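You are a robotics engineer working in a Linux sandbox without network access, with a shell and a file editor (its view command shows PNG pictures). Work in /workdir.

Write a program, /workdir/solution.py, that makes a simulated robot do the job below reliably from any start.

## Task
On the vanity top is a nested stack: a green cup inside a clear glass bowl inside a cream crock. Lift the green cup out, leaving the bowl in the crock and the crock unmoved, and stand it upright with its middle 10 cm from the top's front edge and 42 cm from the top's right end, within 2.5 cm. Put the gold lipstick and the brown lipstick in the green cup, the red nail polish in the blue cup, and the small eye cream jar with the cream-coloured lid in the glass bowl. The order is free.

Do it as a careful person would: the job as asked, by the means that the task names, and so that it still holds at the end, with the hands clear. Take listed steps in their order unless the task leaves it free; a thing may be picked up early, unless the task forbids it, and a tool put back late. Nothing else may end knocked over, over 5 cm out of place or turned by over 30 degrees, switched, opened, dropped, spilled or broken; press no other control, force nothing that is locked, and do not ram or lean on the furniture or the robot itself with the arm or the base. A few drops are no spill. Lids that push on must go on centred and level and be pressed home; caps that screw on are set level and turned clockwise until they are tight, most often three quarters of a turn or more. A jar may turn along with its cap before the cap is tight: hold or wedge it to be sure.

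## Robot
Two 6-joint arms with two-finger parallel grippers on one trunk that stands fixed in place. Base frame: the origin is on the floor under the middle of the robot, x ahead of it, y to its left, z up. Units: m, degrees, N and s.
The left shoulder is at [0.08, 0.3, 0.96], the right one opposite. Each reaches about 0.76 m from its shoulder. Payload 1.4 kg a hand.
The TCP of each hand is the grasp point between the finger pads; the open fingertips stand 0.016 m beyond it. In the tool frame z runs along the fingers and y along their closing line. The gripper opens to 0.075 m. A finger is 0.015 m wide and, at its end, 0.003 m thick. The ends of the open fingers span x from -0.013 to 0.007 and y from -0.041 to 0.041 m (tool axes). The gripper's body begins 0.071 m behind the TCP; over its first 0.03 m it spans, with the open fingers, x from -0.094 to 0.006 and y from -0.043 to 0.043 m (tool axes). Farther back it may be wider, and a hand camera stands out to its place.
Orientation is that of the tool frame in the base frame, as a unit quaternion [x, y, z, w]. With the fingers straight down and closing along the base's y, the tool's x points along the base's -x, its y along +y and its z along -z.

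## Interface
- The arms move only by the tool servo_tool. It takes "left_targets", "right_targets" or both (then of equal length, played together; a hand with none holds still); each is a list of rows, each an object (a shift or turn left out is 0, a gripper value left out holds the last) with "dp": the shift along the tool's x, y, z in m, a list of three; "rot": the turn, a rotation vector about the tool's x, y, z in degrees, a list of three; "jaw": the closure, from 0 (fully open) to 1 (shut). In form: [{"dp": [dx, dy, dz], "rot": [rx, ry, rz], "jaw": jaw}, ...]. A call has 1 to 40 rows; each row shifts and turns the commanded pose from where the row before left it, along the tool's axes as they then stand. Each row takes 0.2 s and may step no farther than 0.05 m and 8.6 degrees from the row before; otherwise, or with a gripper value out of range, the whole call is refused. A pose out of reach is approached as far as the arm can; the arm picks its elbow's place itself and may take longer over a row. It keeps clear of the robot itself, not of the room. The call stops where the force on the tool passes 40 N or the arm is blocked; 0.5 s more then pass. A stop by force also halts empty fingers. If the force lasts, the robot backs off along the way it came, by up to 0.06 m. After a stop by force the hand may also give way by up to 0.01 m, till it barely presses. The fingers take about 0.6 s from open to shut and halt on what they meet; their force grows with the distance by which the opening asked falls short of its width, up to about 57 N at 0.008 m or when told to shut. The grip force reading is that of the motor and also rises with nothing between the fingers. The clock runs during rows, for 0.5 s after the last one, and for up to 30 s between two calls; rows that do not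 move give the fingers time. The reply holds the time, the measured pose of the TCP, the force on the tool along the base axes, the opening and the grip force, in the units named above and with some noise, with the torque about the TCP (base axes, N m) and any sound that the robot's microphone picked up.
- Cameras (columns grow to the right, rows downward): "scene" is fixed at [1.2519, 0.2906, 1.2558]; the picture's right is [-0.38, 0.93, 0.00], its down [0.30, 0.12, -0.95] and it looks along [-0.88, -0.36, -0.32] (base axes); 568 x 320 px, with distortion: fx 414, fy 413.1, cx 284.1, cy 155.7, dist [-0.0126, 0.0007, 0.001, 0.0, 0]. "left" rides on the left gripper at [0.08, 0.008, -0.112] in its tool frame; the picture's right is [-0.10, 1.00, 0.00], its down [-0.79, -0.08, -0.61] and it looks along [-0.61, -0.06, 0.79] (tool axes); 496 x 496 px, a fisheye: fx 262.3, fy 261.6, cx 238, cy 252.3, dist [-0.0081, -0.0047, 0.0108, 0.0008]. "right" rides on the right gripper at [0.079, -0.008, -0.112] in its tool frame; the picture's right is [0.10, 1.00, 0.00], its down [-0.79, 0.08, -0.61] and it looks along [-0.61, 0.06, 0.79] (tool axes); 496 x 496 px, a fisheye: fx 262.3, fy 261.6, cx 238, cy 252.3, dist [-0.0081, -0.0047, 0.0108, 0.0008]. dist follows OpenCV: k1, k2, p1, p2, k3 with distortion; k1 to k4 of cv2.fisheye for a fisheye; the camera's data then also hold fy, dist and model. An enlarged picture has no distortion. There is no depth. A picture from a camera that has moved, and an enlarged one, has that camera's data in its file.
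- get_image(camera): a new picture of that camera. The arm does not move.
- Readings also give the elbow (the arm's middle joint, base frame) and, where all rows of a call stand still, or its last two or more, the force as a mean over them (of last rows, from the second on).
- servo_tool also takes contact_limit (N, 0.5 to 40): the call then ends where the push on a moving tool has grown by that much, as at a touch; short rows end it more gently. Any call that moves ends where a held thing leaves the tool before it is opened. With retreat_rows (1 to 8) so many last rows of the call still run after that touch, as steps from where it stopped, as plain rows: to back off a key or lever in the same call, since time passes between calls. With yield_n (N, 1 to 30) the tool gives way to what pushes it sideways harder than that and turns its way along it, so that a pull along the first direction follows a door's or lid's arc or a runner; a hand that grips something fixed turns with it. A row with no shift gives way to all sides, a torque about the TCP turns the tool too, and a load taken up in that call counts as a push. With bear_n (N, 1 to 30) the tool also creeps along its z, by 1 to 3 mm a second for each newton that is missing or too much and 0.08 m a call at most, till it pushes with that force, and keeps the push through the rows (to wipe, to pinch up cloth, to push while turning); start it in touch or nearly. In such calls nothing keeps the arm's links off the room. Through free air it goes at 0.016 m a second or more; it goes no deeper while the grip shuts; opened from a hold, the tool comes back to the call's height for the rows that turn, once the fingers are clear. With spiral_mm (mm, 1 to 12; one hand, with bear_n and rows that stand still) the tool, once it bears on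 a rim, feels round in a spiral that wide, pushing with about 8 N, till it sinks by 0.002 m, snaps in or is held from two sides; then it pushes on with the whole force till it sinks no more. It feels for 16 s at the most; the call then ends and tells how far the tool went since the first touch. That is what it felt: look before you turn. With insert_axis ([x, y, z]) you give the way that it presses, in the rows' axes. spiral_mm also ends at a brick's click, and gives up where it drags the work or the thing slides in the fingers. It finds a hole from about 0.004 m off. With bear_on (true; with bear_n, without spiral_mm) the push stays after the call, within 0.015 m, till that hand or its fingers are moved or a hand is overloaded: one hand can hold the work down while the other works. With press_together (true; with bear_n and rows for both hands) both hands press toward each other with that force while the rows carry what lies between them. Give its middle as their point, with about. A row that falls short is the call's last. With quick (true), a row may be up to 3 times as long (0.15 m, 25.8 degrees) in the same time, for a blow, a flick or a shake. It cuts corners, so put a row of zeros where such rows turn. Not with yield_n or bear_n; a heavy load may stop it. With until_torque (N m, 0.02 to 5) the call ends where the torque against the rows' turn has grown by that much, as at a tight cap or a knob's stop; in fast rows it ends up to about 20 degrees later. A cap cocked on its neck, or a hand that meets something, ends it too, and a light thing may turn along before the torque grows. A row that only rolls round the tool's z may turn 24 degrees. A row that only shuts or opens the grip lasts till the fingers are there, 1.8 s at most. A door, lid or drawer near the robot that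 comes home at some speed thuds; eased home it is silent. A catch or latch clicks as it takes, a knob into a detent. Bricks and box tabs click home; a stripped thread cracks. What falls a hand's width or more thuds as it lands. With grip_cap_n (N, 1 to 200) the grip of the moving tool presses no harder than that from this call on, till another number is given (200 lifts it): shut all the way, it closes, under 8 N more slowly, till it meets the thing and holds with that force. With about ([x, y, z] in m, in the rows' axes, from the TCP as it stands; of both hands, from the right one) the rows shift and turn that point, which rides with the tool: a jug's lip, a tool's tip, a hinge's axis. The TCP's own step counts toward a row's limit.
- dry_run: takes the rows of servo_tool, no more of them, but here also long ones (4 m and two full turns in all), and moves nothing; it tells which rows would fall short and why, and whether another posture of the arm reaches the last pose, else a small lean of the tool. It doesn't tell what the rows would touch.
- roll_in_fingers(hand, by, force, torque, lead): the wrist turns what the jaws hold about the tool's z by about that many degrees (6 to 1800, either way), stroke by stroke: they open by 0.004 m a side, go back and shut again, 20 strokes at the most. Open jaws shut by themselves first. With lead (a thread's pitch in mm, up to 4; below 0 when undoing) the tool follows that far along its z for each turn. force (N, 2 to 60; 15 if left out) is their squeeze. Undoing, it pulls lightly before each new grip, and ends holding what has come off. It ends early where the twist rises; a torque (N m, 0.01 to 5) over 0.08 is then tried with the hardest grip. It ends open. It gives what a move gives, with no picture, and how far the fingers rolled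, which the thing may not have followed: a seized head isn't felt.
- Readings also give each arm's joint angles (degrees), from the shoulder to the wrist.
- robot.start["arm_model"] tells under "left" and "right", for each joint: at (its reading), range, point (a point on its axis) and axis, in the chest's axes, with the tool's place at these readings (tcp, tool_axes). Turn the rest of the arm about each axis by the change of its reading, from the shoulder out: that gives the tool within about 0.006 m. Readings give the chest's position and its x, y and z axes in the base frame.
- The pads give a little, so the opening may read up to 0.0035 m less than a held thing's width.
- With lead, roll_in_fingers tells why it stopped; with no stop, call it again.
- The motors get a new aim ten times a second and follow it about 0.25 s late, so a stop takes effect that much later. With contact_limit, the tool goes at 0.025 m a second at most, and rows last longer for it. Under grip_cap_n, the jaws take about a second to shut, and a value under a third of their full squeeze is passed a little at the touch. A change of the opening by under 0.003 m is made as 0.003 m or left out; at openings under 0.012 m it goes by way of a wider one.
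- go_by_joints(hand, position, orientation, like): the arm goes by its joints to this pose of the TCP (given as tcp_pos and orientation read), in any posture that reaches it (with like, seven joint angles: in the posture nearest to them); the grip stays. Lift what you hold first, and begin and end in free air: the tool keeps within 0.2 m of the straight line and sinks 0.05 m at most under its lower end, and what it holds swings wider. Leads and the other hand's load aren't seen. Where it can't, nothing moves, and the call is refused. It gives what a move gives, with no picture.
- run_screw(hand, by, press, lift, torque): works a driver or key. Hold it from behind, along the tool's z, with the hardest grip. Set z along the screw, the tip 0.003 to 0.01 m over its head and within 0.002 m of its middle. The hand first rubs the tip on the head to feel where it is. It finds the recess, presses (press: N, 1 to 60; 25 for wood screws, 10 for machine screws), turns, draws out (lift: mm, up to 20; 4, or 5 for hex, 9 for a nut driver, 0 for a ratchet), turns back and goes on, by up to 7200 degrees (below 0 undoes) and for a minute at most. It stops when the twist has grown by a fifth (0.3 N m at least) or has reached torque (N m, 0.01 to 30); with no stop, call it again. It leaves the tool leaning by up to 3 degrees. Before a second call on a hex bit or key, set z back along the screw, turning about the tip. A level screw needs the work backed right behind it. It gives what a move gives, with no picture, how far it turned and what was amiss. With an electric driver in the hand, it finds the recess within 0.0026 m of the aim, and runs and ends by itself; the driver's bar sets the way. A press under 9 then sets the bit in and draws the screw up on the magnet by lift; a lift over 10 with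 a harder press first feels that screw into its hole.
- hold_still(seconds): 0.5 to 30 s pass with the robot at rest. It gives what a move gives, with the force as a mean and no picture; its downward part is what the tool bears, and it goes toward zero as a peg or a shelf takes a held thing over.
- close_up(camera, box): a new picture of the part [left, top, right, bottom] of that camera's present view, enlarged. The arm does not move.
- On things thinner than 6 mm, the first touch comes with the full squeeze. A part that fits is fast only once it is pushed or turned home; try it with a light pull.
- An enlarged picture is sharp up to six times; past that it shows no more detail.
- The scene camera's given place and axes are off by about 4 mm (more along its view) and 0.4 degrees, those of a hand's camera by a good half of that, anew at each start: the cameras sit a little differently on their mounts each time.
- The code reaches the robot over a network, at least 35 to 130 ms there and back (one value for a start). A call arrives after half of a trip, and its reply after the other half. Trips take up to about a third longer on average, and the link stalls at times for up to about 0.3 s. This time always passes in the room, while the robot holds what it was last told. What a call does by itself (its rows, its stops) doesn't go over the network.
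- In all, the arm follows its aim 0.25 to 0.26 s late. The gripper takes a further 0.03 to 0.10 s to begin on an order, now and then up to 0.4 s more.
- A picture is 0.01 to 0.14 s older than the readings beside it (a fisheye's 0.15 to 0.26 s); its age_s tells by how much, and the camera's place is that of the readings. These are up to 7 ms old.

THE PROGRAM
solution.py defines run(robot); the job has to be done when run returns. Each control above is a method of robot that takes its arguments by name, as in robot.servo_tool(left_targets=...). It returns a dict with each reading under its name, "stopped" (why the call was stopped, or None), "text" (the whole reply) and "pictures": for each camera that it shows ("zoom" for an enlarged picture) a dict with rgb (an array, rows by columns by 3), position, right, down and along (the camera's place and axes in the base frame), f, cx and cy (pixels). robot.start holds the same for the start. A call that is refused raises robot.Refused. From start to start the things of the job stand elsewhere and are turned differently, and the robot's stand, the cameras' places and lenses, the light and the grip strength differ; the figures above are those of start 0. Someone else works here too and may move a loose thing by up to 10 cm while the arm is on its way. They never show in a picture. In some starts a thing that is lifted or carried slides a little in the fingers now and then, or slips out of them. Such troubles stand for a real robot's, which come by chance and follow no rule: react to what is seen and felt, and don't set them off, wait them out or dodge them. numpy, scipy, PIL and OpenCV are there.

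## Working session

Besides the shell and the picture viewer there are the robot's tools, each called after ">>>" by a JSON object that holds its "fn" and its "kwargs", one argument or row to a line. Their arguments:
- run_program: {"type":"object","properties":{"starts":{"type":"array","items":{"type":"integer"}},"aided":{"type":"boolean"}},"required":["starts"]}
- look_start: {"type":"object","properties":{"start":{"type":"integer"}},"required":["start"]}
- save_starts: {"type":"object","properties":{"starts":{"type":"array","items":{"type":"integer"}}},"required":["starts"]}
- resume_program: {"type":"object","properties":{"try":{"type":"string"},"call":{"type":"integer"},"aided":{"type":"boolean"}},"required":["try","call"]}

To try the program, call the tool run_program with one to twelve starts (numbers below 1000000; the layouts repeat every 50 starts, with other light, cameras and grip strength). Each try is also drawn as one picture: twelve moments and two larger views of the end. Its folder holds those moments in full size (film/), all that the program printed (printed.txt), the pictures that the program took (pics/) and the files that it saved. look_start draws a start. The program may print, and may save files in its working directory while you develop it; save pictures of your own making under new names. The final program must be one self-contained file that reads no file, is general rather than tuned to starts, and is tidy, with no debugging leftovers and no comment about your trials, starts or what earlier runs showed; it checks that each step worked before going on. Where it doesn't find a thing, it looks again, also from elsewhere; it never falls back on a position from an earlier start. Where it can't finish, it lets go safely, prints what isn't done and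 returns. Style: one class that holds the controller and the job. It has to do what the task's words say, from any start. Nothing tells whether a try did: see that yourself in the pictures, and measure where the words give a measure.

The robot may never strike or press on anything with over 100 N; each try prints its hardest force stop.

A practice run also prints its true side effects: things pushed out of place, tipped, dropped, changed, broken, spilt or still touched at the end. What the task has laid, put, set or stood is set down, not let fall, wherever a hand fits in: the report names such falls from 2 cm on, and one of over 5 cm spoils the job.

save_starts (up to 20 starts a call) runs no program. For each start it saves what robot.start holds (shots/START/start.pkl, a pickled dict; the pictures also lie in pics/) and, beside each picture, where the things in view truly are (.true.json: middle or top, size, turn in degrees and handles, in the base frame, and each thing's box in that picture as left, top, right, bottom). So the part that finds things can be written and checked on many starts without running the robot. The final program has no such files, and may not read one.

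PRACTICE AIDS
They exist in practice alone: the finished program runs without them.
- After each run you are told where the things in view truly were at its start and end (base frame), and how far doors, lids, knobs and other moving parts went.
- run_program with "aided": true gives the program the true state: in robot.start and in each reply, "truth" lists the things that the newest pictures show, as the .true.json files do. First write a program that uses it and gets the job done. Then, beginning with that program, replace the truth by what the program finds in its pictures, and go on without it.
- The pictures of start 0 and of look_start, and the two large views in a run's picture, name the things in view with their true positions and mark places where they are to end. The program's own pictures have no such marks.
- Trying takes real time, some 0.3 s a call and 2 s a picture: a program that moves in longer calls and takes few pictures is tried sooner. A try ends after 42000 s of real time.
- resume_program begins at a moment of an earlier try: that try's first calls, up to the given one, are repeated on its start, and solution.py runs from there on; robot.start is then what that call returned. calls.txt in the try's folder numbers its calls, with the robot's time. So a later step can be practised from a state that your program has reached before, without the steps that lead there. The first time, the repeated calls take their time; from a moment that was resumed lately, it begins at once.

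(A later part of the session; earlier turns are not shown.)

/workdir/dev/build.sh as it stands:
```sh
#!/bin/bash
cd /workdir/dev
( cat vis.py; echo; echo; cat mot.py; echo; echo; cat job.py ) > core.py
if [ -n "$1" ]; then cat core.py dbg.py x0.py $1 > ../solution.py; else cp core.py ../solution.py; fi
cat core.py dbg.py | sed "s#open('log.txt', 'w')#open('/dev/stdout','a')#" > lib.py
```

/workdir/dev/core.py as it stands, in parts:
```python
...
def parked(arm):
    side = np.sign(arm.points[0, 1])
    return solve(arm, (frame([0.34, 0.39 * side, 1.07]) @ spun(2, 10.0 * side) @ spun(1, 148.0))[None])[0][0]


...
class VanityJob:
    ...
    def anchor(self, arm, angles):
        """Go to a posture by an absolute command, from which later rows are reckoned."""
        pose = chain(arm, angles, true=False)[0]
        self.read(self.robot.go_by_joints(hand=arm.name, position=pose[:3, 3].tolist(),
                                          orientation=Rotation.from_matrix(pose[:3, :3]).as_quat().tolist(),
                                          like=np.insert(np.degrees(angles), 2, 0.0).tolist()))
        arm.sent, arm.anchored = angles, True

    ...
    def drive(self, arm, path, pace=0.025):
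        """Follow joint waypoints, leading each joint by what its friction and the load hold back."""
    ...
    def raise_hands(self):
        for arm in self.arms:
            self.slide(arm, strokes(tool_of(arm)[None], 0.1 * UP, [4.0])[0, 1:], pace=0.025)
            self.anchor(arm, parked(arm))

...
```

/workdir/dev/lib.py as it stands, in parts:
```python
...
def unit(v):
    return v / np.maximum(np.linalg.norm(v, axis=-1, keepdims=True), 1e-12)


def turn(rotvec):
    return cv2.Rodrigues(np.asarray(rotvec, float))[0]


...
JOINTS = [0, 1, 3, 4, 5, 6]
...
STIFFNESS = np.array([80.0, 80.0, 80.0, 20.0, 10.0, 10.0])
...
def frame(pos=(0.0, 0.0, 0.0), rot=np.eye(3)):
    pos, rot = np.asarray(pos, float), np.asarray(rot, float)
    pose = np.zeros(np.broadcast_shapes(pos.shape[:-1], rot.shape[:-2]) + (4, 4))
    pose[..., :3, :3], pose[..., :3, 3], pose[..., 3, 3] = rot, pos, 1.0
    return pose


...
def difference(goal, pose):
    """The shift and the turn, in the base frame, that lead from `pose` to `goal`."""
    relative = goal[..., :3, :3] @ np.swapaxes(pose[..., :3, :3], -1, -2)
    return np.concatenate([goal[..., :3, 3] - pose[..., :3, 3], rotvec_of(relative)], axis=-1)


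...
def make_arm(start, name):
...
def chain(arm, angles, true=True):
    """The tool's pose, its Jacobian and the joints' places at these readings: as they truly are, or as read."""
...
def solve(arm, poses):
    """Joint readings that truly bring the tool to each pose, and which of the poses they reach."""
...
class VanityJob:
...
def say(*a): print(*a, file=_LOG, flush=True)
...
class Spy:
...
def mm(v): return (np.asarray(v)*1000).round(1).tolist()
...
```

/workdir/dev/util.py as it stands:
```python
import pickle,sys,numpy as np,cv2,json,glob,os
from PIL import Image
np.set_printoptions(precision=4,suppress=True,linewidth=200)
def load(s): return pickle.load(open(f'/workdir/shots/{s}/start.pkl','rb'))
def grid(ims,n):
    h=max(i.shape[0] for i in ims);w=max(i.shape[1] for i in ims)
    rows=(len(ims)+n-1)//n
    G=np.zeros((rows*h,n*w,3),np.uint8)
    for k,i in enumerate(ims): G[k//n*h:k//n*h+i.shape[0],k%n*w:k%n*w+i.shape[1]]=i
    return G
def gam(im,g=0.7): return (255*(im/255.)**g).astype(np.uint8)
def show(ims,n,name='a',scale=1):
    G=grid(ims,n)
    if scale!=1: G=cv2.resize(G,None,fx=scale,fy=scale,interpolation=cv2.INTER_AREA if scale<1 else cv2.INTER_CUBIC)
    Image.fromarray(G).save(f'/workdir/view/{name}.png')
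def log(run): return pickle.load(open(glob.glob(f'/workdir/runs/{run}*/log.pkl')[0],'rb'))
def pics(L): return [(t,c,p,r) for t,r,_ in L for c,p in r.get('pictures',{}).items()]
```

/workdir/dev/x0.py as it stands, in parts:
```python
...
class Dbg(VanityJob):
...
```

View /workdir/view/a.png

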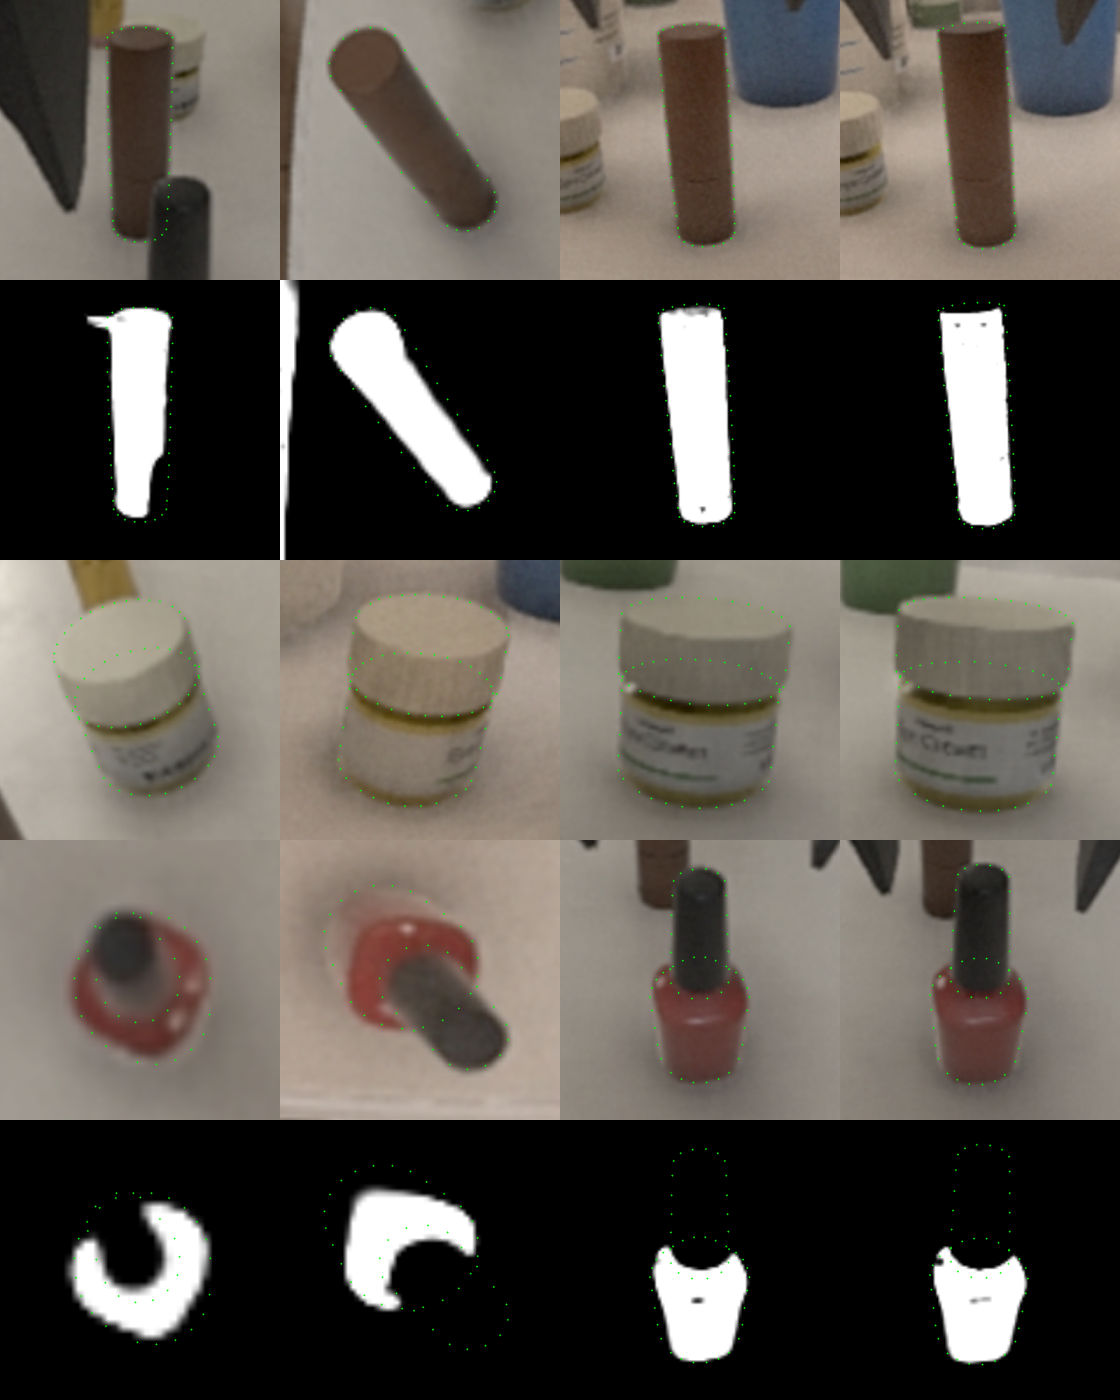

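```bash
cd /workdir/dev && cat > k1.py <<'E'
from lib import *
from util import log
import sys
run,name,a0,a1=sys.argv[1],sys.argv[2],int(sys.argv[3]),int(sys.argv[4])
st,D,SN=log(run); j=VanityJob(Record(start=st)); a=[x for x in j.arms if x.name==name][0]; cmd=None
for i,(k,kw,r) in enumerate(D):
    if k=='go_by_joints' and kw['hand']==name: cmd=frame(kw['position'],Rotation.from_quat(kw['orientation']).as_matrix())
    elif k=='servo_tool' and name+'_targets' in kw and cmd is not None:
        for row in kw[name+'_targets']: cmd=cmd@frame(row['dp'],turn(np.radians(row['rot'])))
    else: continue
    j.read(r)
    if a0<=i+1<=a1:
        q,ok=solve(a,cmd[None]); t,J,_=chain(a,a.angles,False); raw=np.radians(r[name+'_joint angles'])[JOINTS]
        read=frame(r[name+'_tcp_pos'],Rotation.from_quat(r[name+'_orientation']).as_matrix())
        tau=J.T@np.r_[r[name+'_wrist_force'],r[name+'_torque']]
        print(i+1,'q',np.degrees(a.angles[1:4]).round(1),'lead',np.degrees(q[0]-a.angles).round(2),'tau/K',np.degrees(-tau/STIFFNESS).round(2),'model',mm(difference(read,chain(a,raw,False)[0])[:3]),'cart',mm(difference(cmd,read)[:3]))
E
python k1.py 012_start1 right 146 183
```

```text
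147 q [-13.7  99.4  58.9] lead [ 0.04 -0.   -0.13  0.08  0.06 -0.08] tau/K [-0.06 -0.33 -0.49 -0.77  0.18 -0.21] model [-0.3, 0.2, -0.2] cart [0.1, -0.1, 0.6]
148 q [28.5 93.5  5.3] lead [ 0.11  0.78 -0.19  0.37  0.19 -0.22] tau/K [ 0.45  0.09 -0.58 -1.66 -1.05  0.23] model [0.2, 0.4, 0.7] cart [-0.8, -0.2, -6.9]
150 q [33.1 88.9  4. ] lead [ 0.15  0.67 -0.38 -0.45  0.01 -0.22] tau/K [ 0.14 -0.37 -1.19 -3.16 -0.22 -0.23] model [0.4, -0.1, -0.0] cart [1.4, 2.5, -2.5]
152 q [38.5 83.7  3.3] lead [ 0.18  0.56 -0.15 -0.13 -0.05 -0.17] tau/K [ 0.02 -0.06 -0.99 -2.79  0.02 -0.18] model [-0.2, 0.2, -0.1] cart [-0.5, 1.9, -4.1]
153 q [38.5 83.5  4.5] lead [ 0.16  0.34  0.08  0.18  0.01 -0.06] tau/K [ 0.15 -0.23 -0.44 -1.08 -0.42 -0.2 ] model [0.3, 0.2, -0.3] cart [-2.1, 0.5, -4.4]
154 q [38.5 83.5  4.5] lead [ 0.05  0.36  0.06  0.17 -0.11 -0.16] tau/K [-0.16  0.12 -0.35 -1.21  0.64 -0.56] model [0.0, 0.2, -0.3] cart [-1.4, -0.1, -4.4]
155 q [38.4 82.6  6.7] lead [ 0.04 -1.35 -0.53 -0.07 -0.06 -0.14] tau/K [ 0.16 -1.39 -1.   -1.54 -0.24  0.04] model [0.3, -0.2, 0.5] cart [2.6, 2.4, 17.4]
156 q [36.9 80.6  8.6] lead [ 0.09 -1.21 -0.6  -0.05 -0.02 -0.06] tau/K [ 0.33 -1.87 -1.41 -2.27 -0.7   0.  ] model [0.1, 0.3, -0.4] cart [1.8, 2.3, 16.7]
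158 q [44.6 59.3 10.1] lead [-0.36  0.58 -0.12 -0.02 -0.43  0.53] tau/K [-0.25  0.39  0.09 -0.16 -0.04  0.19] model [0.1, -0.2, 0.2] cart [2.0, -1.8, -5.5]
160 q [57.3 28.7 37.8] lead [-0.27  2.02 -3.26  1.47 -0.44 -0.43] tau/K [ -0.17  -1.65  -2.52 -10.21   0.04  -0.21] model [0.3, -0.3, 0.3] cart [3.0, -1.1, -3.5]
161 q [59.1 27.6 38.8] lead [-0.2   0.43 -2.02  0.66 -0.13 -0.33] tau/K [-0.05  0.63  1.05  4.49  0.24 -0.3 ] model [0.2, 0.1, 0.7] cart [2.3, -1.4, 7.7]
162 q [59.7 29.  36.6] lead [-0.11 -0.57 -1.9   0.07  0.07 -0.15] tau/K [ 0.04 -0.8  -0.81 -2.58 -0.18 -0.11] model [0.3, -0.4, 0.0] cart [3.1, -0.4, 20.0]
163 q [58.8 24.9 40.4] lead [-0.09 -0.38  0.67 -0.9  -0.03 -0.12] tau/K [ 0.15  0.39  0.74  3.48 -0.33  0.04] model [0.3, -0.2, -0.3] cart [1.5, -0.4, 2.2]
164 q [59.9 27.3 38.5] lead [-0.06 -0.36 -0.91  0.03  0.25  0.24] tau/K [-0.48  0.61  1.02  4.35  1.12 -0.11] model [0.5, -0.2, 0.2] cart [1.4, -0.7, 10.5]
165 q [60.1 24.9 40.7] lead [-0.09 -1.68  0.68 -1.22  0.08  0.16] tau/K [-0.24  0.23  0.93  5.13  0.8  -0.07] model [0.1, 0.5, 0.4] cart [1.5, -0.7, 17.4]
166 q [59.6 24.7 39.8] lead [-0.11 -0.27  0.24 -1.05  0.07  0.15] tau/K [-0.1  -0.99 -1.2  -4.61  0.16  0.37] model [-0.3, 0.6, -0.3] cart [2.9, -0.3, 4.6]
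167 q [54.9 41.9 27.4] lead [-0.13 -0.97  0.18 -0.43 -0.26  0.14] tau/K [-0.3   0.37  1.43  5.99  0.7  -0.09] model [0.1, 0.4, -0.4] cart [0.7, -0.5, 10.8]
169 q [59.  34.2 31.9] lead [-0.17  1.23 -2.16  1.09 -0.06 -0.21] tau/K [ 0.07 -1.22 -1.64 -5.69 -0.12  0.13] model [-0.1, 0.5, -0.3] cart [2.2, -1.3, -1.3]
170 q [58.6 42.7 23.9] lead [-0.17 -1.33  1.17 -0.94 -0.06 -0.05] tau/K [-0.09  1.27  1.82  5.78  0.48 -0.08] model [0.2, -0.1, -0.1] cart [0.6, -1.7, 9.3]
171 q [58.3 43.  23.9] lead [-0.13 -1.06  0.85 -0.94  0.02  0.03] tau/K [-0.34  0.33  0.68  2.42  0.79 -0.32] model [0.3, -0.5, -0.5] cart [1.2, -1.2, 8.6]
172 q [63.1 23.  39.8] lead [-0.13  1.74 -2.8   1.35 -0.09  0.27] tau/K [-0.21 -0.79 -0.94 -3.65  0.32 -0.04] model [0.1, -0.6, 0.2] cart [1.5, -0.4, -3.7]
173 q [19.2 82.2 21.5] lead [ 0.09 -0.6   0.03 -0.01  0.17 -0.49] tau/K [0.11 0.27 0.8  2.09 0.28 0.71] model [0.1, 0.7, -0.2] cart [-1.6, -0.4, 5.9]
175 q [-14.9  99.9  60. ] lead [-0.4  -0.1  -0.04  0.42  0.01  0.16] tau/K [-0.16  0.22  0.83  2.4   0.98  0.  ] model [0.2, 0.2, 0.2] cart [-2.3, -1.3, -0.1]
177 q [42.2 36.4 77.1] lead [ 0.15  1.31 -1.9   0.96  0.47 -0.2 ] tau/K [ 1.25 -0.53 -1.05 -3.94 -0.19 -2.36] model [0.5, 0.0, -0.1] cart [0.7, 2.2, -1.2]
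179 q [19.2 61.4 46.7] lead [-0.28 -0.49  0.08 -0.56 -0.18  0.43] tau/K [-0.15  0.07  0.29  0.81  0.21  0.83] model [0.4, -0.1, -0.5] cart [0.3, -2.6, 4.6]
181 q [47.1 43.1 37. ] lead [-0.12  1.36 -2.16  1.36 -0.31  0.26] tau/K [ 0.31 -0.85 -1.22 -3.7  -2.05 -1.42] model [0.5, -0.1, 0.5] cart [1.8, 1.1, -3.4]
183 q [-14.6  99.4  60.4] lead [-0.25 -0.15 -0.05  0.27 -0.13  0.6 ] tau/K [-0.18  0.18  0.51  1.37  0.55  0.15] model [0.1, 0.1, 0.3] cart [-1.4, -0.1, 0.5]
```

```bash
cd /workdir/dev && python - <<'E'
from util import *
st,D,SN=log('012_start1'); print([l for l in D[131][2]['text'].split('\n') if not l.startswith(('left_','right_','chest','truth'))], D[131][2]['stopped'], D[131][1])
E
cat > x2.py <<'E'
def run(robot):
    j=Dbg(Spy(robot)); j.known=[]; a=j.arms[0]
    j.raise_hands()
    j.anchor(a,np.radians([5,30,70,20,90,0]))
    j.drive(a,[np.radians([5,54,27,33,90,0])])
    def step(dp,rot,n=3):
        cmd=chain(a,a.sent,False)[0]; R=cmd[:3,:3]; q0=a.angles; t0=chain(a,q0,False)[0]
        rows=[{'dp':(np.array(dp)@R/n/1000).tolist(),'rot':[0,rot/n,0]}]*n+[{}]*2
        r=robot.servo_tool(left_targets=rows); j.read(r)
        for w in rows[:n]: cmd=cmd@frame(w['dp'],turn(np.radians(w['rot'])))
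        s0=a.sent; a.sent=solve(a,cmd[None])[0][0]; t=chain(a,a.angles,False)[0]
        for _ in range(3):
            tt,J,_2=chain(a,a.sent,False); a.sent=a.sent+np.linalg.solve(J,difference(cmd,tt))
        say(dp,rot,'dcmd',np.degrees(a.sent-s0)[1:4].round(2),'dq',np.degrees(a.angles-q0)[1:4].round(2),'lead',np.degrees(a.sent-a.angles)[1:4].round(2),'moved',mm((t-t0)[[0,2],3]),'cart',mm((cmd-t)[[0,2],3]),'out of' in r['text'])
    for _ in range(3): step([0,0,0],0)
    for d in (-3,)*3+(3,)*7+(-3,)*7: step([0,0,d],0)
    for d in (-1,)*5+(1,)*7: step([d,0,0],0)
    for d in (-1,-1,-1,1,1,1): step([0,0,0],d)
E
./build.sh x2.py
```

```text
['time: 274.7', 'left hand out of reach, approached as far as the arm can: row 1 (row 1: the arm is stretched; short by 0.0 m and 3.0 degrees)', "left joints allow a turn about the tool's z of: [140.0, -90.0]"] None {'left_targets': [{'dp': [0.0, -2.0816681711721685e-17, 7.632783294297951e-17], 'rot': [-1.2585211361165937e-15, 4.95462115613749e-15, -1.046886551405777e-15], 'jaw': 0.616}, {'dp': [0.0, -2.0816681711721685e-17, 7.632783294297951e-17], 'rot': [-1.2585211361165937e-15, 4.95462115613749e-15, -1.046886551405777e-15]}, {'dp': [0.0, -2.0816681711721685e-17, 7.632783294297951e-17], 'rot': [-1.2585211361165937e-15, 4.95462115613749e-15, -1.046886551405777e-15]}], 'grip_cap_n': 25}
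```

>>> {"fn": "run_program", "kwargs": {
  "starts": [1],
  "aided": true
}}

```text
start 1: the program ran to its end; ended at 71 s after 44 calls; force stops 0; side effects: none; picture: runs/015_start1/film.png
truly, at the start (base frame, m): tumbler middle [0.672, -0.064, 0.92], turned -135.0 degrees; right vanity top top [0.679, -0.028, 0.86], turned -135.0 degrees; eye cream jar middle [0.559, 0.021, 0.878], turned -135.0 degrees; glass blending bowl middle [0.672, -0.064, 0.892], turned -135.0 degrees; lipstick middle [0.601, 0.092, 0.893], turned -135.0 degrees; nail polish bottle middle [0.424, -0.085, 0.878], turned -135.0 degrees; rinse cup middle [0.523, -0.183, 0.908], turned 101.0 degrees; lipstick middle [0.481, -0.028, 0.893], turned -135.0 degrees; nail polish cap middle [0.424, -0.085, 0.913], turned -135.0 degrees; lipstick cap middle [0.481, -0.028, 0.91], turned -135.0 degrees; lipstick cap middle [0.601, 0.092, 0.91], turned -135.0 degrees; eye cream jar lid middle [0.559, 0.021, 0.893], turned -135.0 degrees; right vanity drawer middle [0.603, -0.069, 0.705], slid to 0.0 (shut 0.0, open 0.328); salt crock middle [0.672, -0.064, 0.898], turned -135.0 degrees; right tip-out tray middle [0.769, 0.313, 0.717], turned to -0.0 degrees (shut 0.0, open 40.0); room spray middle [0.819, -0.284, 0.981], turned -175.0 degrees
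truly, at the end (base frame, m): tumbler middle [0.672, -0.064, 0.92], turned -135.0 degrees; right vanity top top [0.679, -0.028, 0.86], turned -135.0 degrees; eye cream jar middle [0.559, 0.021, 0.878], turned -135.0 degrees; glass blending bowl middle [0.672, -0.064, 0.892], turned -135.0 degrees; lipstick middle [0.601, 0.092, 0.893], turned -135.0 degrees; nail polish bottle middle [0.424, -0.085, 0.878], turned -135.0 degrees; rinse cup middle [0.523, -0.183, 0.908], turned 101.0 degrees; lipstick middle [0.481, -0.028, 0.893], turned -135.0 degrees; lipstick cap middle [0.601, 0.092, 0.91], turned -135.0 degrees; eye cream jar lid middle [0.559, 0.021, 0.893], turned -135.0 degrees; nail polish cap middle [0.424, -0.085, 0.913], turned -135.0 degrees; right tip-out tray middle [0.769, 0.313, 0.717], turned to -0.0 degrees (shut 0.0, open 40.0); salt crock middle [0.672, -0.064, 0.898], turned -135.0 degrees; lipstick cap middle [0.481, -0.028, 0.91], turned -135.0 degrees; curl mist spray button middle [0.918, -0.126, 1.055], slid to -0.0 (shut 0.0, open 0.006); toothbrush middle [0.981, -0.076, 0.939], turned 129.0 degrees
truly, parts that move: right vanity drawer slides from 0 (shut) to 328 (open) mm: 0 at the start, 0 to 0 on the way, 0 at the end; right tip-out tray turns from 0 (shut) to 40 (open) degrees: -0 at the start, -0 to -0 on the way, -0 at the end; room spray button slides from 0 (shut) to 3 (open) mm: -0 at the start, -0 to -0 on the way, -0 at the end; curl mist spray button slides from 0 (shut) to 6 (open) mm: -0 at the start, -0 to -0 on the way, -0 at the end
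```

```bash
cd /workdir && cut -c1-200 runs/015_start1/log.txt
```

```text
  drive 1 l err(tool) [1.1, -0.0, 1.1] dq [-0.0, -6.2, -14.7, 16.9, -0.0, -0.0] eq [0.03, 0.23, 0.02, 0.25, 0.04, -0.07] load 0.0 F [0.5, -0.3, -2.2]
  drive 3 r err(tool) [1.3, -0.4, 1.0] dq [-0.0, -6.2, -14.7, 16.9, -0.0, 0.0] eq [-0.06, 0.07, 0.19, 0.12, 0.01, -0.02] load 0.0 F [-0.1, -1.2, -1.3]
  drive 6 l err(tool) [-0.0, 0.1, -1.4] dq [-0.1, 24.4, -43.8, 12.3, -0.1, 0.3] eq [-0.05, -0.76, 1.28, -0.48, -0.2, -0.1] load 0.0 F [-1.1, -0.7, 1.0]
[0, 0, 0] 0 dcmd [ 0. -0.  0.] dq [0. 0. 0.] lead [ 1.31 -1.68  0.98] moved [0.0, -0.1] cart [1.5, -5.4] False
[0, 0, 0] 0 dcmd [-0.  0. -0.] dq [0.01 0.   0.  ] lead [ 1.3  -1.69  0.98] moved [0.0, -0.1] cart [1.5, -5.4] False
[0, 0, 0] 0 dcmd [-0.  0. -0.] dq [0. 0. 0.] lead [ 1.3  -1.69  0.98] moved [0.0, -0.1] cart [1.5, -5.3] False
[0, 0, -3] 0 dcmd [-0.99  2.63 -1.64] dq [-0.19  2.48 -1.44] lead [ 0.5  -1.54  0.78] moved [1.0, -11.6] cart [0.5, 3.4] False
[0, 0, -3] 0 dcmd [-0.79  2.22 -1.43] dq [-0.11  1.56 -1.08] lead [-0.18 -0.87  0.43] moved [0.9, -6.9] cart [-0.4, 7.2] False
[0, 0, -3] 0 dcmd [-0.66  1.96 -1.3 ] dq [-0.34  1.77 -1.11] lead [-0.5  -0.69  0.25] moved [0.2, -5.9] cart [-0.6, 10.1] False
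[0, 0, 3] 0 dcmd [ 0.66 -1.96  1.3 ] dq [ 0.17 -1.6   0.62] lead [-0.02 -1.04  0.93] moved [0.6, 8.2] cart [-1.2, 4.9] False
[0, 0, 3] 0 dcmd [ 0.79 -2.22  1.43] dq [ 0.02 -1.61  1.07] lead [ 0.75 -1.66  1.29] moved [-1.0, 8.3] cart [-0.2, -0.4] False
[0, 0, 3] 0 dcmd [ 0.99 -2.63  1.64] dq [ 0.37 -2.32  1.49] lead [ 1.38 -1.97  1.43] moved [-1.0, 8.3] cart [0.8, -5.7] False
[0, 0, 3] 0 dcmd [ 1.35 -3.36  2.01] dq [ 1.4  -3.38  1.92] lead [ 1.32 -1.94  1.52] moved [0.6, 3.0] cart [0.2, -5.7] False
[0, 0, 3] 0 dcmd [ 2.5  -5.71  3.21] dq [ 1.56 -3.86  2.22] lead [ 2.26 -3.8   2.51] moved [-0.0, 3.5] cart [0.2, -6.1] False
[0, 0, 3] 0 dcmd [ 0.14 -0.88  0.74] dq [ 0.46 -0.53  0.79] lead [ 1.94 -4.15  2.46] moved [-0.7, -4.0] cart [0.9, 0.9] False
[0, 0, 3] 0 dcmd [ 0.24 -1.08  0.84] dq [ 0.12 -1.39  0.9 ] lead [ 2.07 -3.84  2.41] moved [-1.3, 5.9] cart [1.1, -2.7] False
[0, 0, -3] 0 dcmd [-3.21  7.16 -3.95] dq [ 0.37 -0.71  0.3 ] lead [-1.51  4.03 -1.84] moved [0.3, 0.1] cart [-0.5, -6.5] False
[0, 0, -3] 0 dcmd [-1.45  3.55 -2.11] dq [-0.26  3.41 -1.82] lead [-2.7   4.17 -2.14] moved [2.3, -16.1] cart [-2.7, 6.7] False
[0, 0, -3] 0 dcmd [-1.04  2.73 -1.69] dq [-1.51  4.2  -2.29] lead [-2.23  2.7  -1.53] moved [-0.2, -6.4] cart [-2.6, 10.1] False
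[0, 0, -3] 0 dcmd [-0.83  2.29 -1.47] dq [-0.34  1.2  -0.98] lead [-2.71  3.79 -2.02] moved [0.8, -1.8] cart [-3.4, 8.9] False
[0, 0, -3] 0 dcmd [-0.69  2.01 -1.32] dq [-0.89  2.2  -1.41] lead [-2.51  3.61 -1.93] moved [-0.1, -1.7] cart [-3.3, 7.6] False
[0, 0, -3] 0 dcmd [-0.58  1.81 -1.22] dq [-0.89  2.68 -1.64] lead [-2.2   2.73 -1.51] moved [-0.2, -4.6] cart [-3.0, 9.2] False
[0, 0, -3] 0 dcmd [-0.51  1.65 -1.14] dq [-0.57  1.77 -1.12] lead [-2.15  2.62 -1.53] moved [-0.2, -3.3] cart [-2.9, 9.5] False
[-1, 0, 0] 0 dcmd [-0.52  0.96 -0.44] dq [-0.45  0.83 -0.36] lead [-2.22  2.74 -1.6 ] moved [-0.8, -0.1] cart [-3.1, 9.5] False
[-1, 0, 0] 0 dcmd [-0.5   0.92 -0.42] dq [-0.47  0.83 -0.38] lead [-2.26  2.83 -1.64] moved [-0.9, 0.2] cart [-3.2, 9.3] False
[-1, 0, 0] 0 dcmd [-0.49  0.89 -0.4 ] dq [-0.71  1.29 -0.61] lead [-2.04  2.43 -1.44] moved [-1.2, 0.2] cart [-3.0, 9.1] False
[-1, 0, 0] 0 dcmd [-0.47  0.86 -0.39] dq [-0.35  0.59 -0.28] lead [-2.16  2.7  -1.54] moved [-0.6, 0.4] cart [-3.4, 8.8] False
[-1, 0, 0] 0 dcmd [-0.46  0.83 -0.37] dq [-0.36  0.61 -0.21] lead [-2.27  2.92 -1.7 ] moved [-0.9, 0.0] cart [-3.5, 8.7] False
[1, 0, 0] 0 dcmd [ 0.46 -0.83  0.37] dq [ 0.03 -0.07  0.03] lead [-1.84  2.16 -1.35] moved [0.1, 0.0] cart [-2.6, 8.7] False
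[1, 0, 0] 0 dcmd [ 0.47 -0.86  0.39] dq [ 0.06 -0.53  0.09] lead [-1.43  1.82 -1.05] moved [0.6, 3.1] cart [-2.2, 5.6] False
[1, 0, 0] 0 dcmd [ 0.49 -0.89  0.4 ] dq [ 0.05 -1.58  0.5 ] lead [-0.99  2.51 -1.15] moved [0.7, 9.9] cart [-1.9, -4.3] False
[1, 0, 0] 0 dcmd [ 0.5  -0.92  0.42] dq [ 0.12 -0.41  0.28] lead [-0.6   2.   -1.01] moved [0.1, 0.8] cart [-0.9, -5.1] False
[1, 0, 0] 0 dcmd [ 0.52 -0.96  0.44] dq [ 0.57 -1.2   0.32] lead [-0.66  2.24 -0.89] moved [1.6, 1.7] cart [-1.5, -6.7] False
[1, 0, 0] 0 dcmd [ 0.54 -1.    0.46] dq [ 0.66 -1.53  0.78] lead [-0.78  2.77 -1.21] moved [0.9, 1.6] cart [-1.4, -8.3] False
[1, 0, 0] 0 dcmd [ 0.56 -1.05  0.48] dq [ 0.41 -0.7   0.29] lead [-0.62  2.42 -1.02] moved [0.7, -0.3] cart [-1.1, -8.0] False
[0, 0, 0] -1 dcmd [-1.83  4.21 -3.38] dq [-0.28  3.02 -2.39] lead [-2.18  3.62 -2.01] moved [2.0, -11.7] cart [-3.2, 3.7] False
[0, 0, 0] -1 dcmd [-1.51  3.57 -3.06] dq [-1.81  5.01 -3.77] lead [-1.87  2.18 -1.3 ] moved [-0.2, -5.1] cart [-2.9, 8.8] False
[0, 0, 0] -1 dcmd [-1.29  3.14 -2.85] dq [-0.8   1.99 -1.81] lead [-2.36  3.33 -2.34] moved [0.3, -0.1] cart [-3.2, 8.9] False
[0, 0, 0] 1 dcmd [ 1.29 -3.14  2.85] dq [ 0.08 -0.94  0.86] lead [-1.15  1.13 -0.35] moved [-0.6, 3.5] cart [-2.6, 5.4] False
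[0, 0, 0] 1 dcmd [ 1.51 -3.57  3.06] dq [ 0.81 -4.65  3.45] lead [-0.45  2.21 -0.73] moved [-1.0, 14.9] cart [-1.6, -9.5] False
[0, 0, 0] 1 dcmd [ 1.83 -4.21  3.38] dq [ 1.97 -4.2   3.31] lead [-0.59  2.2  -0.67] moved [0.1, -1.6] cart [-1.7, -7.9] False
```

```bash
cd /workdir/dev && cat > k2.py <<'E'
from lib import *
from util import log
import sys
R=[]
def ik(a,q,cmd):
    for _ in range(6):
        t,J,_2=chain(a,q,False); q=q+np.linalg.solve(J.T@J+1e-7*np.eye(6),J.T@difference(cmd,t))
    return q
for run in sys.argv[1:]:
  st,D,SN=log(run); j=VanityJob(Record(start=st))
  for a in j.arms:
    name=a.name; cmd=None; shut=False
    for i,(k,kw,r) in enumerate(D):
        if k=='go_by_joints' and kw['hand']==name: cmd=frame(kw['position'],Rotation.from_quat(kw['orientation']).as_matrix()); j.read(r); q=ik(a,a.angles,cmd); continue
        if not(k=='servo_tool' and name+'_targets' in kw and cmd is not None): continue
        qs=[q]
        for row in kw[name+'_targets']:
            cmd=cmd@frame(row['dp'],turn(np.radians(row['rot']))); q=ik(a,q,cmd); qs.append(q)
            if 'jaw' in row: shut=row['jaw']==1
        j.read(r); qs=np.array(qs)
        if shut or len(qs)<5: continue
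        way=np.zeros(6)
        for jj in range(6):
            d=qs[-1,jj]-qs[::-1,jj]; b=np.flatnonzero(abs(d)>0.04)
            if len(b) and (d[:b[0]]*np.sign(d[b[0]])>-1e-3).all(): way[jj]=np.sign(d[b[0]])
        t,J,jo=chain(a,a.angles,False); s=np.linalg.solve(J,np.r_[unit(jo[3]-jo[1]),0,0,0])
        R.append((run+name,way,np.degrees(q-a.angles),np.degrees(s)/1000,abs(J[2]),a.angles.copy()))
keys=sorted({r[0] for r in R})
for key in keys:
    A=[];b=[]
    for k,way,lead,s,g,q in R:
        if k!=key: continue
        for jj in range(6):
            if way[jj]:
                row=np.zeros(11); row[jj]=way[jj]; row[6]=s[jj]
                if jj==1: row[7]=way[jj]*(g[1]-0.5); row[8]=1
                if jj==2: row[9]=1
                if jj==3: row[10]=1
                A.append(row); b.append(lead[jj])
    A=np.array(A);b=np.array(b); x=np.linalg.solve(A.T@A+1e-3*np.eye(11),A.T@b); e=b-A@x
    print(key,len(b),'fric',x[:6].round(2),'radial mm',x[6].round(2),'sh/m',x[7].round(2),'bias',x[8:].round(2),'res',[e[A[:,jj]!=0].std().round(2).item() for jj in range(6)])
E
python k2.py 011_start0 012_start0 012_start1 009_start0 2>&1 | tail -12
```

```text
Traceback (most recent call last):
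  File "/workdir/dev/k2.py", line 10, in <module>
    st,D,SN=log(run); j=VanityJob(Record(start=st))
    ^^^^^^^
ValueError: not enough values to unpack (expected 3, got 2)
```

```bash
cd /workdir/dev && python k2.py 012_start0 012_start1 2>&1 | tail -12
```

```text
numpy/_core/_methods.py:222: RuntimeWarning: Degrees of freedom <= 0 for slice
  ret = _var(a, axis=axis, dtype=dtype, out=out, ddof=ddof,
numpy/_core/_methods.py:180: RuntimeWarning: invalid value encountered in divide
  arrmean = um.true_divide(arrmean, div, out=arrmean,
numpy/_core/_methods.py:214: RuntimeWarning: invalid value encountered in scalar divide
  ret = ret.dtype.type(ret / rcount)
012_start0left 20 fric [0.   0.77 0.32 0.14 0.   0.18] radial mm 1.31 sh/m -0.83 bias [-0.36  0.43 -0.3 ] res [nan, 0.05, 0.28, 0.23, nan, 0.0]
012_start0right 30 fric [0.02 0.71 0.59 0.51 0.37 0.09] radial mm 3.42 sh/m 1.27 bias [-0.65  0.89 -0.52] res [0.0, 0.14, 0.3, 0.38, 0.0, 0.0]
012_start1left 37 fric [ 0.    0.59 -0.33 -0.46 -0.42  0.34] radial mm 0.67 sh/m -2.19 bias [ 0.13 -0.81  0.7 ] res [nan, 0.61, 1.72, 2.1, 0.7, 0.06]
012_start1right 20 fric [0.11 0.19 0.08 0.32 0.19 0.  ] radial mm 1.09 sh/m 0.11 bias [ 0.19  0.35 -0.34] res [0.0, 0.16, 0.24, 0.19, 0.0, nan]
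```

```bash
cd /workdir/dev && cat > x2.py <<'E'
def run(robot):
    j=Dbg(Spy(robot)); j.known=[]; rng=np.random.default_rng(1); R=[]
    j.raise_hands()
    for a in j.arms:
        sd=1 if a.name=='left' else -1
        for k in range(36):
            while True:
                q=np.radians([rng.uniform(-25,5)*sd*a.axes[0,2],rng.uniform(0,58),rng.uniform(26,95),rng.uniform(-30,50),rng.uniform(75,105),rng.uniform(-20,20)])
                t=chain(a,q)[0]
                if 1.03<t[2,3]<1.2 and t[0,3]<0.72 and t[2,2]<-0.3 and abs(q-a.angles).min()>0.04: break
            way=np.sign(q-a.angles); j.drive(a,[q]); R.append((a.name,way,a.sent-a.angles,a.angles.copy()))
        j.anchor(a,parked(a))
    pickle.dump((robot.start,R),open('fr.pkl','wb'))
E
./build.sh x2.py
```

```text
(no output)
```

>>> {"fn": "run_program", "kwargs": {
  "starts": [1,52,63],
  "aided": true
}}

```text
start 1: the program ran to its end; ended at 200 s after 78 calls; force stops 0; side effects: none; picture: runs/016_start1/film.png
truly, at the start (base frame, m): tumbler middle [0.672, -0.064, 0.92], turned -135.0 degrees; right vanity top top [0.679, -0.028, 0.86], turned -135.0 degrees; eye cream jar middle [0.559, 0.021, 0.878], turned -135.0 degrees; glass blending bowl middle [0.672, -0.064, 0.892], turned -135.0 degrees; lipstick middle [0.601, 0.092, 0.893], turned -135.0 degrees; nail polish bottle middle [0.424, -0.085, 0.878], turned -135.0 degrees; rinse cup middle [0.523, -0.183, 0.908], turned 101.0 degrees; lipstick middle [0.481, -0.028, 0.893], turned -135.0 degrees; nail polish cap middle [0.424, -0.085, 0.913], turned -135.0 degrees; lipstick cap middle [0.481, -0.028, 0.91], turned -135.0 degrees; lipstick cap middle [0.601, 0.092, 0.91], turned -135.0 degrees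; eye cream jar lid middle [0.559, 0.021, 0.893], turned -135.0 degrees; right vanity drawer middle [0.603, -0.069, 0.705], slid to 0.0 (shut 0.0, open 0.328); salt crock middle [0.672, -0.064, 0.898], turned -135.0 degrees; right tip-out tray middle [0.769, 0.313, 0.717], turned to -0.0 degrees (shut 0.0, open 40.0); room spray middle [0.819, -0.284, 0.981], turned -175.0 degrees
truly, at the end (base frame, m): tumbler middle [0.672, -0.064, 0.92], turned -135.0 degrees; right vanity top top [0.679, -0.028, 0.86], turned -135.0 degrees; eye cream jar middle [0.559, 0.021, 0.878], turned -135.0 degrees; glass blending bowl middle [0.672, -0.064, 0.892], turned -135.0 degrees; lipstick middle [0.601, 0.092, 0.893], turned -135.0 degrees; nail polish bottle middle [0.424, -0.085, 0.878], turned -135.0 degrees; rinse cup middle [0.523, -0.183, 0.908], turned 101.0 degrees; lipstick middle [0.481, -0.028, 0.893], turned -135.0 degrees; nail polish cap middle [0.424, -0.085, 0.913], turned -135.0 degrees; lipstick cap middle [0.481, -0.028, 0.91], turned -135.0 degrees; lipstick cap middle [0.601, 0.092, 0.91], turned -135.0 degrees
truly, parts that move: right vanity drawer slides from 0 (shut) to 328 (open) mm: 0 at the start, 0 to 0 on the way, 0 at the end; right tip-out tray turns from 0 (shut) to 40 (open) degrees: -0 at the start, -0 to -0 on the way, -0 at the end; room spray button slides from 0 (shut) to 3 (open) mm: -0 at the start, -0 to -0 on the way, -0 at the end; curl mist spray button slides from 0 (shut) to 6 (open) mm: -0 at the start, -0 to -0 on the way, -0 at the end; detangler spray button slides from 0 (shut) to 6 (open) mm: -0 at the start, -0 to -0 on the way, -0 at the end; argan oil bottle pump slides from 0 (shut) to 8 (open) mm: -0 at the start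, -0 to -0 on the way, -0 at the end; wound wash spray button slides from 0 (shut) to 6 (open) mm: -0 at the start, -0 to -0 on the way, -0 at the end

start 52: the program ran to its end; ended at 200 s after 78 calls; force stops 0; side effects: none; picture: runs/016_start52/film.png
truly, at the start (base frame, m): tumbler middle [0.601, -0.134, 0.92], turned -135.0 degrees; right vanity top top [0.608, -0.099, 0.86], turned -135.0 degrees; eye cream jar middle [0.488, -0.049, 0.878], turned -135.0 degrees; glass blending bowl middle [0.601, -0.134, 0.892], turned -135.0 degrees; lipstick middle [0.53, 0.021, 0.893], turned -135.0 degrees; nail polish bottle middle [0.354, -0.156, 0.878], turned -135.0 degrees; rinse cup middle [0.469, -0.234, 0.908], turned 22.0 degrees; lipstick middle [0.41, -0.099, 0.893], turned -135.0 degrees; nail polish cap middle [0.354, -0.156, 0.913], turned -135.0 degrees; lipstick cap middle [0.41, -0.099, 0.91], turned -135.0 degrees; eye cream jar lid middle [0.488, -0.049, 0.893], turned -135.0 degrees; lipstick cap middle [0.53, 0.021, 0.91], turned -135.0 degrees; right vanity drawer middle [0.532, -0.14, 0.705], slid to 0.0 (shut 0.0, open 0.328); salt crock middle [0.601, -0.134, 0.898], turned -135.0 degrees; right tip-out tray middle [0.698, 0.242, 0.717], turned to -0.0 degrees (shut 0.0, open 40.0)
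truly, at the end (base frame, m): tumbler middle [0.601, -0.134, 0.92], turned -135.0 degrees; right vanity top top [0.608, -0.099, 0.86], turned -135.0 degrees; eye cream jar middle [0.488, -0.049, 0.878], turned -135.0 degrees; glass blending bowl middle [0.601, -0.134, 0.892], turned -135.0 degrees; lipstick middle [0.53, 0.021, 0.893], turned -135.0 degrees; nail polish bottle middle [0.354, -0.156, 0.878], turned -135.0 degrees; rinse cup middle [0.469, -0.234, 0.908], turned 22.0 degrees; lipstick middle [0.41, -0.099, 0.893], turned -135.0 degrees; nail polish cap middle [0.354, -0.156, 0.913], turned -135.0 degrees; lipstick cap middle [0.41, -0.099, 0.91], turned -135.0 degrees; salt crock middle [0.601, -0.134, 0.898], turned -135.0 degrees; eye cream jar lid middle [0.488, -0.049, 0.893], turned -135.0 degrees; room spray button middle [0.748, -0.355, 1.114], slid to -0.0 (shut 0.0, open 0.003); room spray middle [0.748, -0.355, 0.981], turned -175.0 degrees; lipstick cap middle [0.53, 0.021, 0.91], turned -135.0 degrees
truly, parts that move: right vanity drawer slides from 0 (shut) to 328 (open) mm: 0 at the start, 0 to 0 on the way, 0 at the end; right tip-out tray turns from 0 (shut) to 40 (open) degrees: -0 at the start, -0 to -0 on the way, -0 at the end; room spray button slides from 0 (shut) to 3 (open) mm: -0 at the start, -0 to -0 on the way, -0 at the end; curl mist spray button slides from 0 (shut) to 6 (open) mm: -0 at the start, -0 to -0 on the way, -0 at the end; detangler spray button slides from 0 (shut) to 6 (open) mm: -0 at the start, -0 to -0 on the way, -0 at the end; argan oil bottle pump slides from 0 (shut) to 8 (open) mm: -0 at the start, -0 to -0 on the way, -0 at the end; wound wash spray button slides from 0 (shut) to 6 (open) mm: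 -0 at the start, -0 to -0 on the way, -0 at the end

start 63: the program ran to its end; ended at 202 s after 78 calls; force stops 0; side effects: none; picture: runs/016_start63/film.png
truly, at the start (base frame, m): tumbler middle [0.672, -0.064, 0.92], turned -135.0 degrees; right vanity top top [0.679, -0.028, 0.86], turned -135.0 degrees; eye cream jar middle [0.559, 0.021, 0.878], turned -135.0 degrees; glass blending bowl middle [0.672, -0.064, 0.892], turned -135.0 degrees; lipstick middle [0.601, 0.092, 0.893], turned -135.0 degrees; nail polish bottle middle [0.424, -0.085, 0.878], turned -135.0 degrees; rinse cup middle [0.523, -0.175, 0.908], turned -92.0 degrees; lipstick middle [0.481, -0.028, 0.893], turned -135.0 degrees; nail polish cap middle [0.424, -0.085, 0.913], turned -135.0 degrees; lipstick cap middle [0.481, -0.028, 0.91], turned -135.0 degrees; lipstick cap middle [0.601, 0.092, 0.91], turned -135.0 degrees; eye cream jar lid middle [0.559, 0.021, 0.893], turned -135.0 degrees; right vanity drawer middle [0.603, -0.069, 0.705], slid to 0.0 (shut 0.0, open 0.328); salt crock middle [0.672, -0.064, 0.898], turned -135.0 degrees; right tip-out tray middle [0.769, 0.313, 0.717], turned to -0.0 degrees (shut 0.0, open 40.0); room spray middle [0.819, -0.284, 0.981], turned -175.0 degrees
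truly, at the end (base frame, m): tumbler middle [0.672, -0.064, 0.92], turned -135.0 degrees; right vanity top top [0.679, -0.028, 0.86], turned -135.0 degrees; eye cream jar middle [0.559, 0.021, 0.878], turned -135.0 degrees; glass blending bowl middle [0.672, -0.064, 0.892], turned -135.0 degrees; lipstick middle [0.601, 0.092, 0.893], turned -135.0 degrees; nail polish bottle middle [0.424, -0.085, 0.878], turned -135.0 degrees; rinse cup middle [0.523, -0.175, 0.908], turned -92.0 degrees; lipstick middle [0.481, -0.028, 0.893], turned -135.0 degrees; nail polish cap middle [0.424, -0.085, 0.913], turned -135.0 degrees; lipstick cap middle [0.481, -0.028, 0.91], turned -135.0 degrees; lipstick cap middle [0.601, 0.092, 0.91], turned -135.0 degrees
truly, parts that move: right vanity drawer slides from 0 (shut) to 328 (open) mm: 0 at the start, 0 to 0 on the way, 0 at the end; right tip-out tray turns from 0 (shut) to 40 (open) degrees: -0 at the start, -0 to -0 on the way, -0 at the end; room spray button slides from 0 (shut) to 3 (open) mm: -0 at the start, -0 to -0 on the way, -0 at the end; curl mist spray button slides from 0 (shut) to 6 (open) mm: -0 at the start, -0 to -0 on the way, -0 at the end; detangler spray button slides from 0 (shut) to 6 (open) mm: -0 at the start, -0 to -0 on the way, -0 at the end; argan oil bottle pump slides from 0 (shut) to 8 (open) mm: -0 at the start, -0 to -0 on the way, -0 at the end; wound wash spray button slides from 0 (shut) to 6 (open) mm: -0 at the start, -0 to -0 on the way, -0 at the end
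```

```bash
cd /workdir/dev && cat > k3.py <<'E'
from lib import *
import glob
for f in sorted(glob.glob('../runs/016*/fr.pkl')):
  st,R=pickle.load(open(f,'rb'))
  for name in('left','right'):
    a=make_arm(st,name); A=[];b=[]
    for n,way,lead,q in R:
        if n!=name: continue
        t,J,jo=chain(a,q,False); s=np.degrees(np.linalg.solve(J,np.r_[unit(jo[3]-jo[1]),0,0,0]))/1000
        for jj in range(6):
            row=np.zeros(14); row[jj]=way[jj]; row[6]=s[jj]; row[8+jj]=1
            if jj==1: row[7]=way[jj]*(abs(J[2,1])-0.5)
            A.append(row); b.append(np.degrees(lead[jj]))
    A=np.array(A);b=np.array(b); x=np.linalg.solve(A.T@A+1e-3*np.eye(14),A.T@b); e=(b-A@x).reshape(-1,6)
    print(f[8:20],name,'fric',x[:6].round(2),'radial',x[6].round(2),'sh/m',x[7].round(2),'bias',x[8:].round(2),'res',e.std(0).round(2))
E
python k3.py
```

```text
016_start1/f left fric [0.17 0.63 0.41 0.4  0.21 0.29] radial 0.4 sh/m 0.61 bias [-0.03 -0.01 -0.11  0.   -0.04 -0.01] res [0.08 0.18 0.33 0.27 0.13 0.1 ]
016_start1/f right fric [0.19 0.68 0.58 0.4  0.26 0.34] radial 0.14 sh/m 0.58 bias [-0.07 -0.11  0.11 -0.12 -0.07 -0.03] res [0.08 0.32 0.82 0.48 0.16 0.13]
016_start52/ left fric [0.17 0.63 0.38 0.38 0.29 0.35] radial 0.1 sh/m 1.7 bias [-0.03 -0.02 -0.08 -0.09 -0.03  0.01] res [0.1  0.17 0.3  0.27 0.18 0.13]
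016_start52/ right fric [0.14 0.66 0.49 0.34 0.38 0.26] radial 0.43 sh/m 1.31 bias [-0.03 -0.2   0.28 -0.24 -0.02 -0.08] res [0.1  0.2  0.41 0.33 0.19 0.12]
016_start63/ left fric [0.18 0.66 0.61 0.55 0.32 0.28] radial -1.47 sh/m 1.89 bias [ 0.02  0.2  -0.77  0.3   0.08  0.01] res [0.19 0.32 0.57 0.35 0.24 0.14]
016_start63/ right fric [0.18 0.65 0.65 0.42 0.37 0.41] radial -0.39 sh/m 2.74 bias [ 0.03 -0.05 -0.28  0.09  0.04  0.04] res [0.16 0.49 1.   0.66 0.2  0.14]
```

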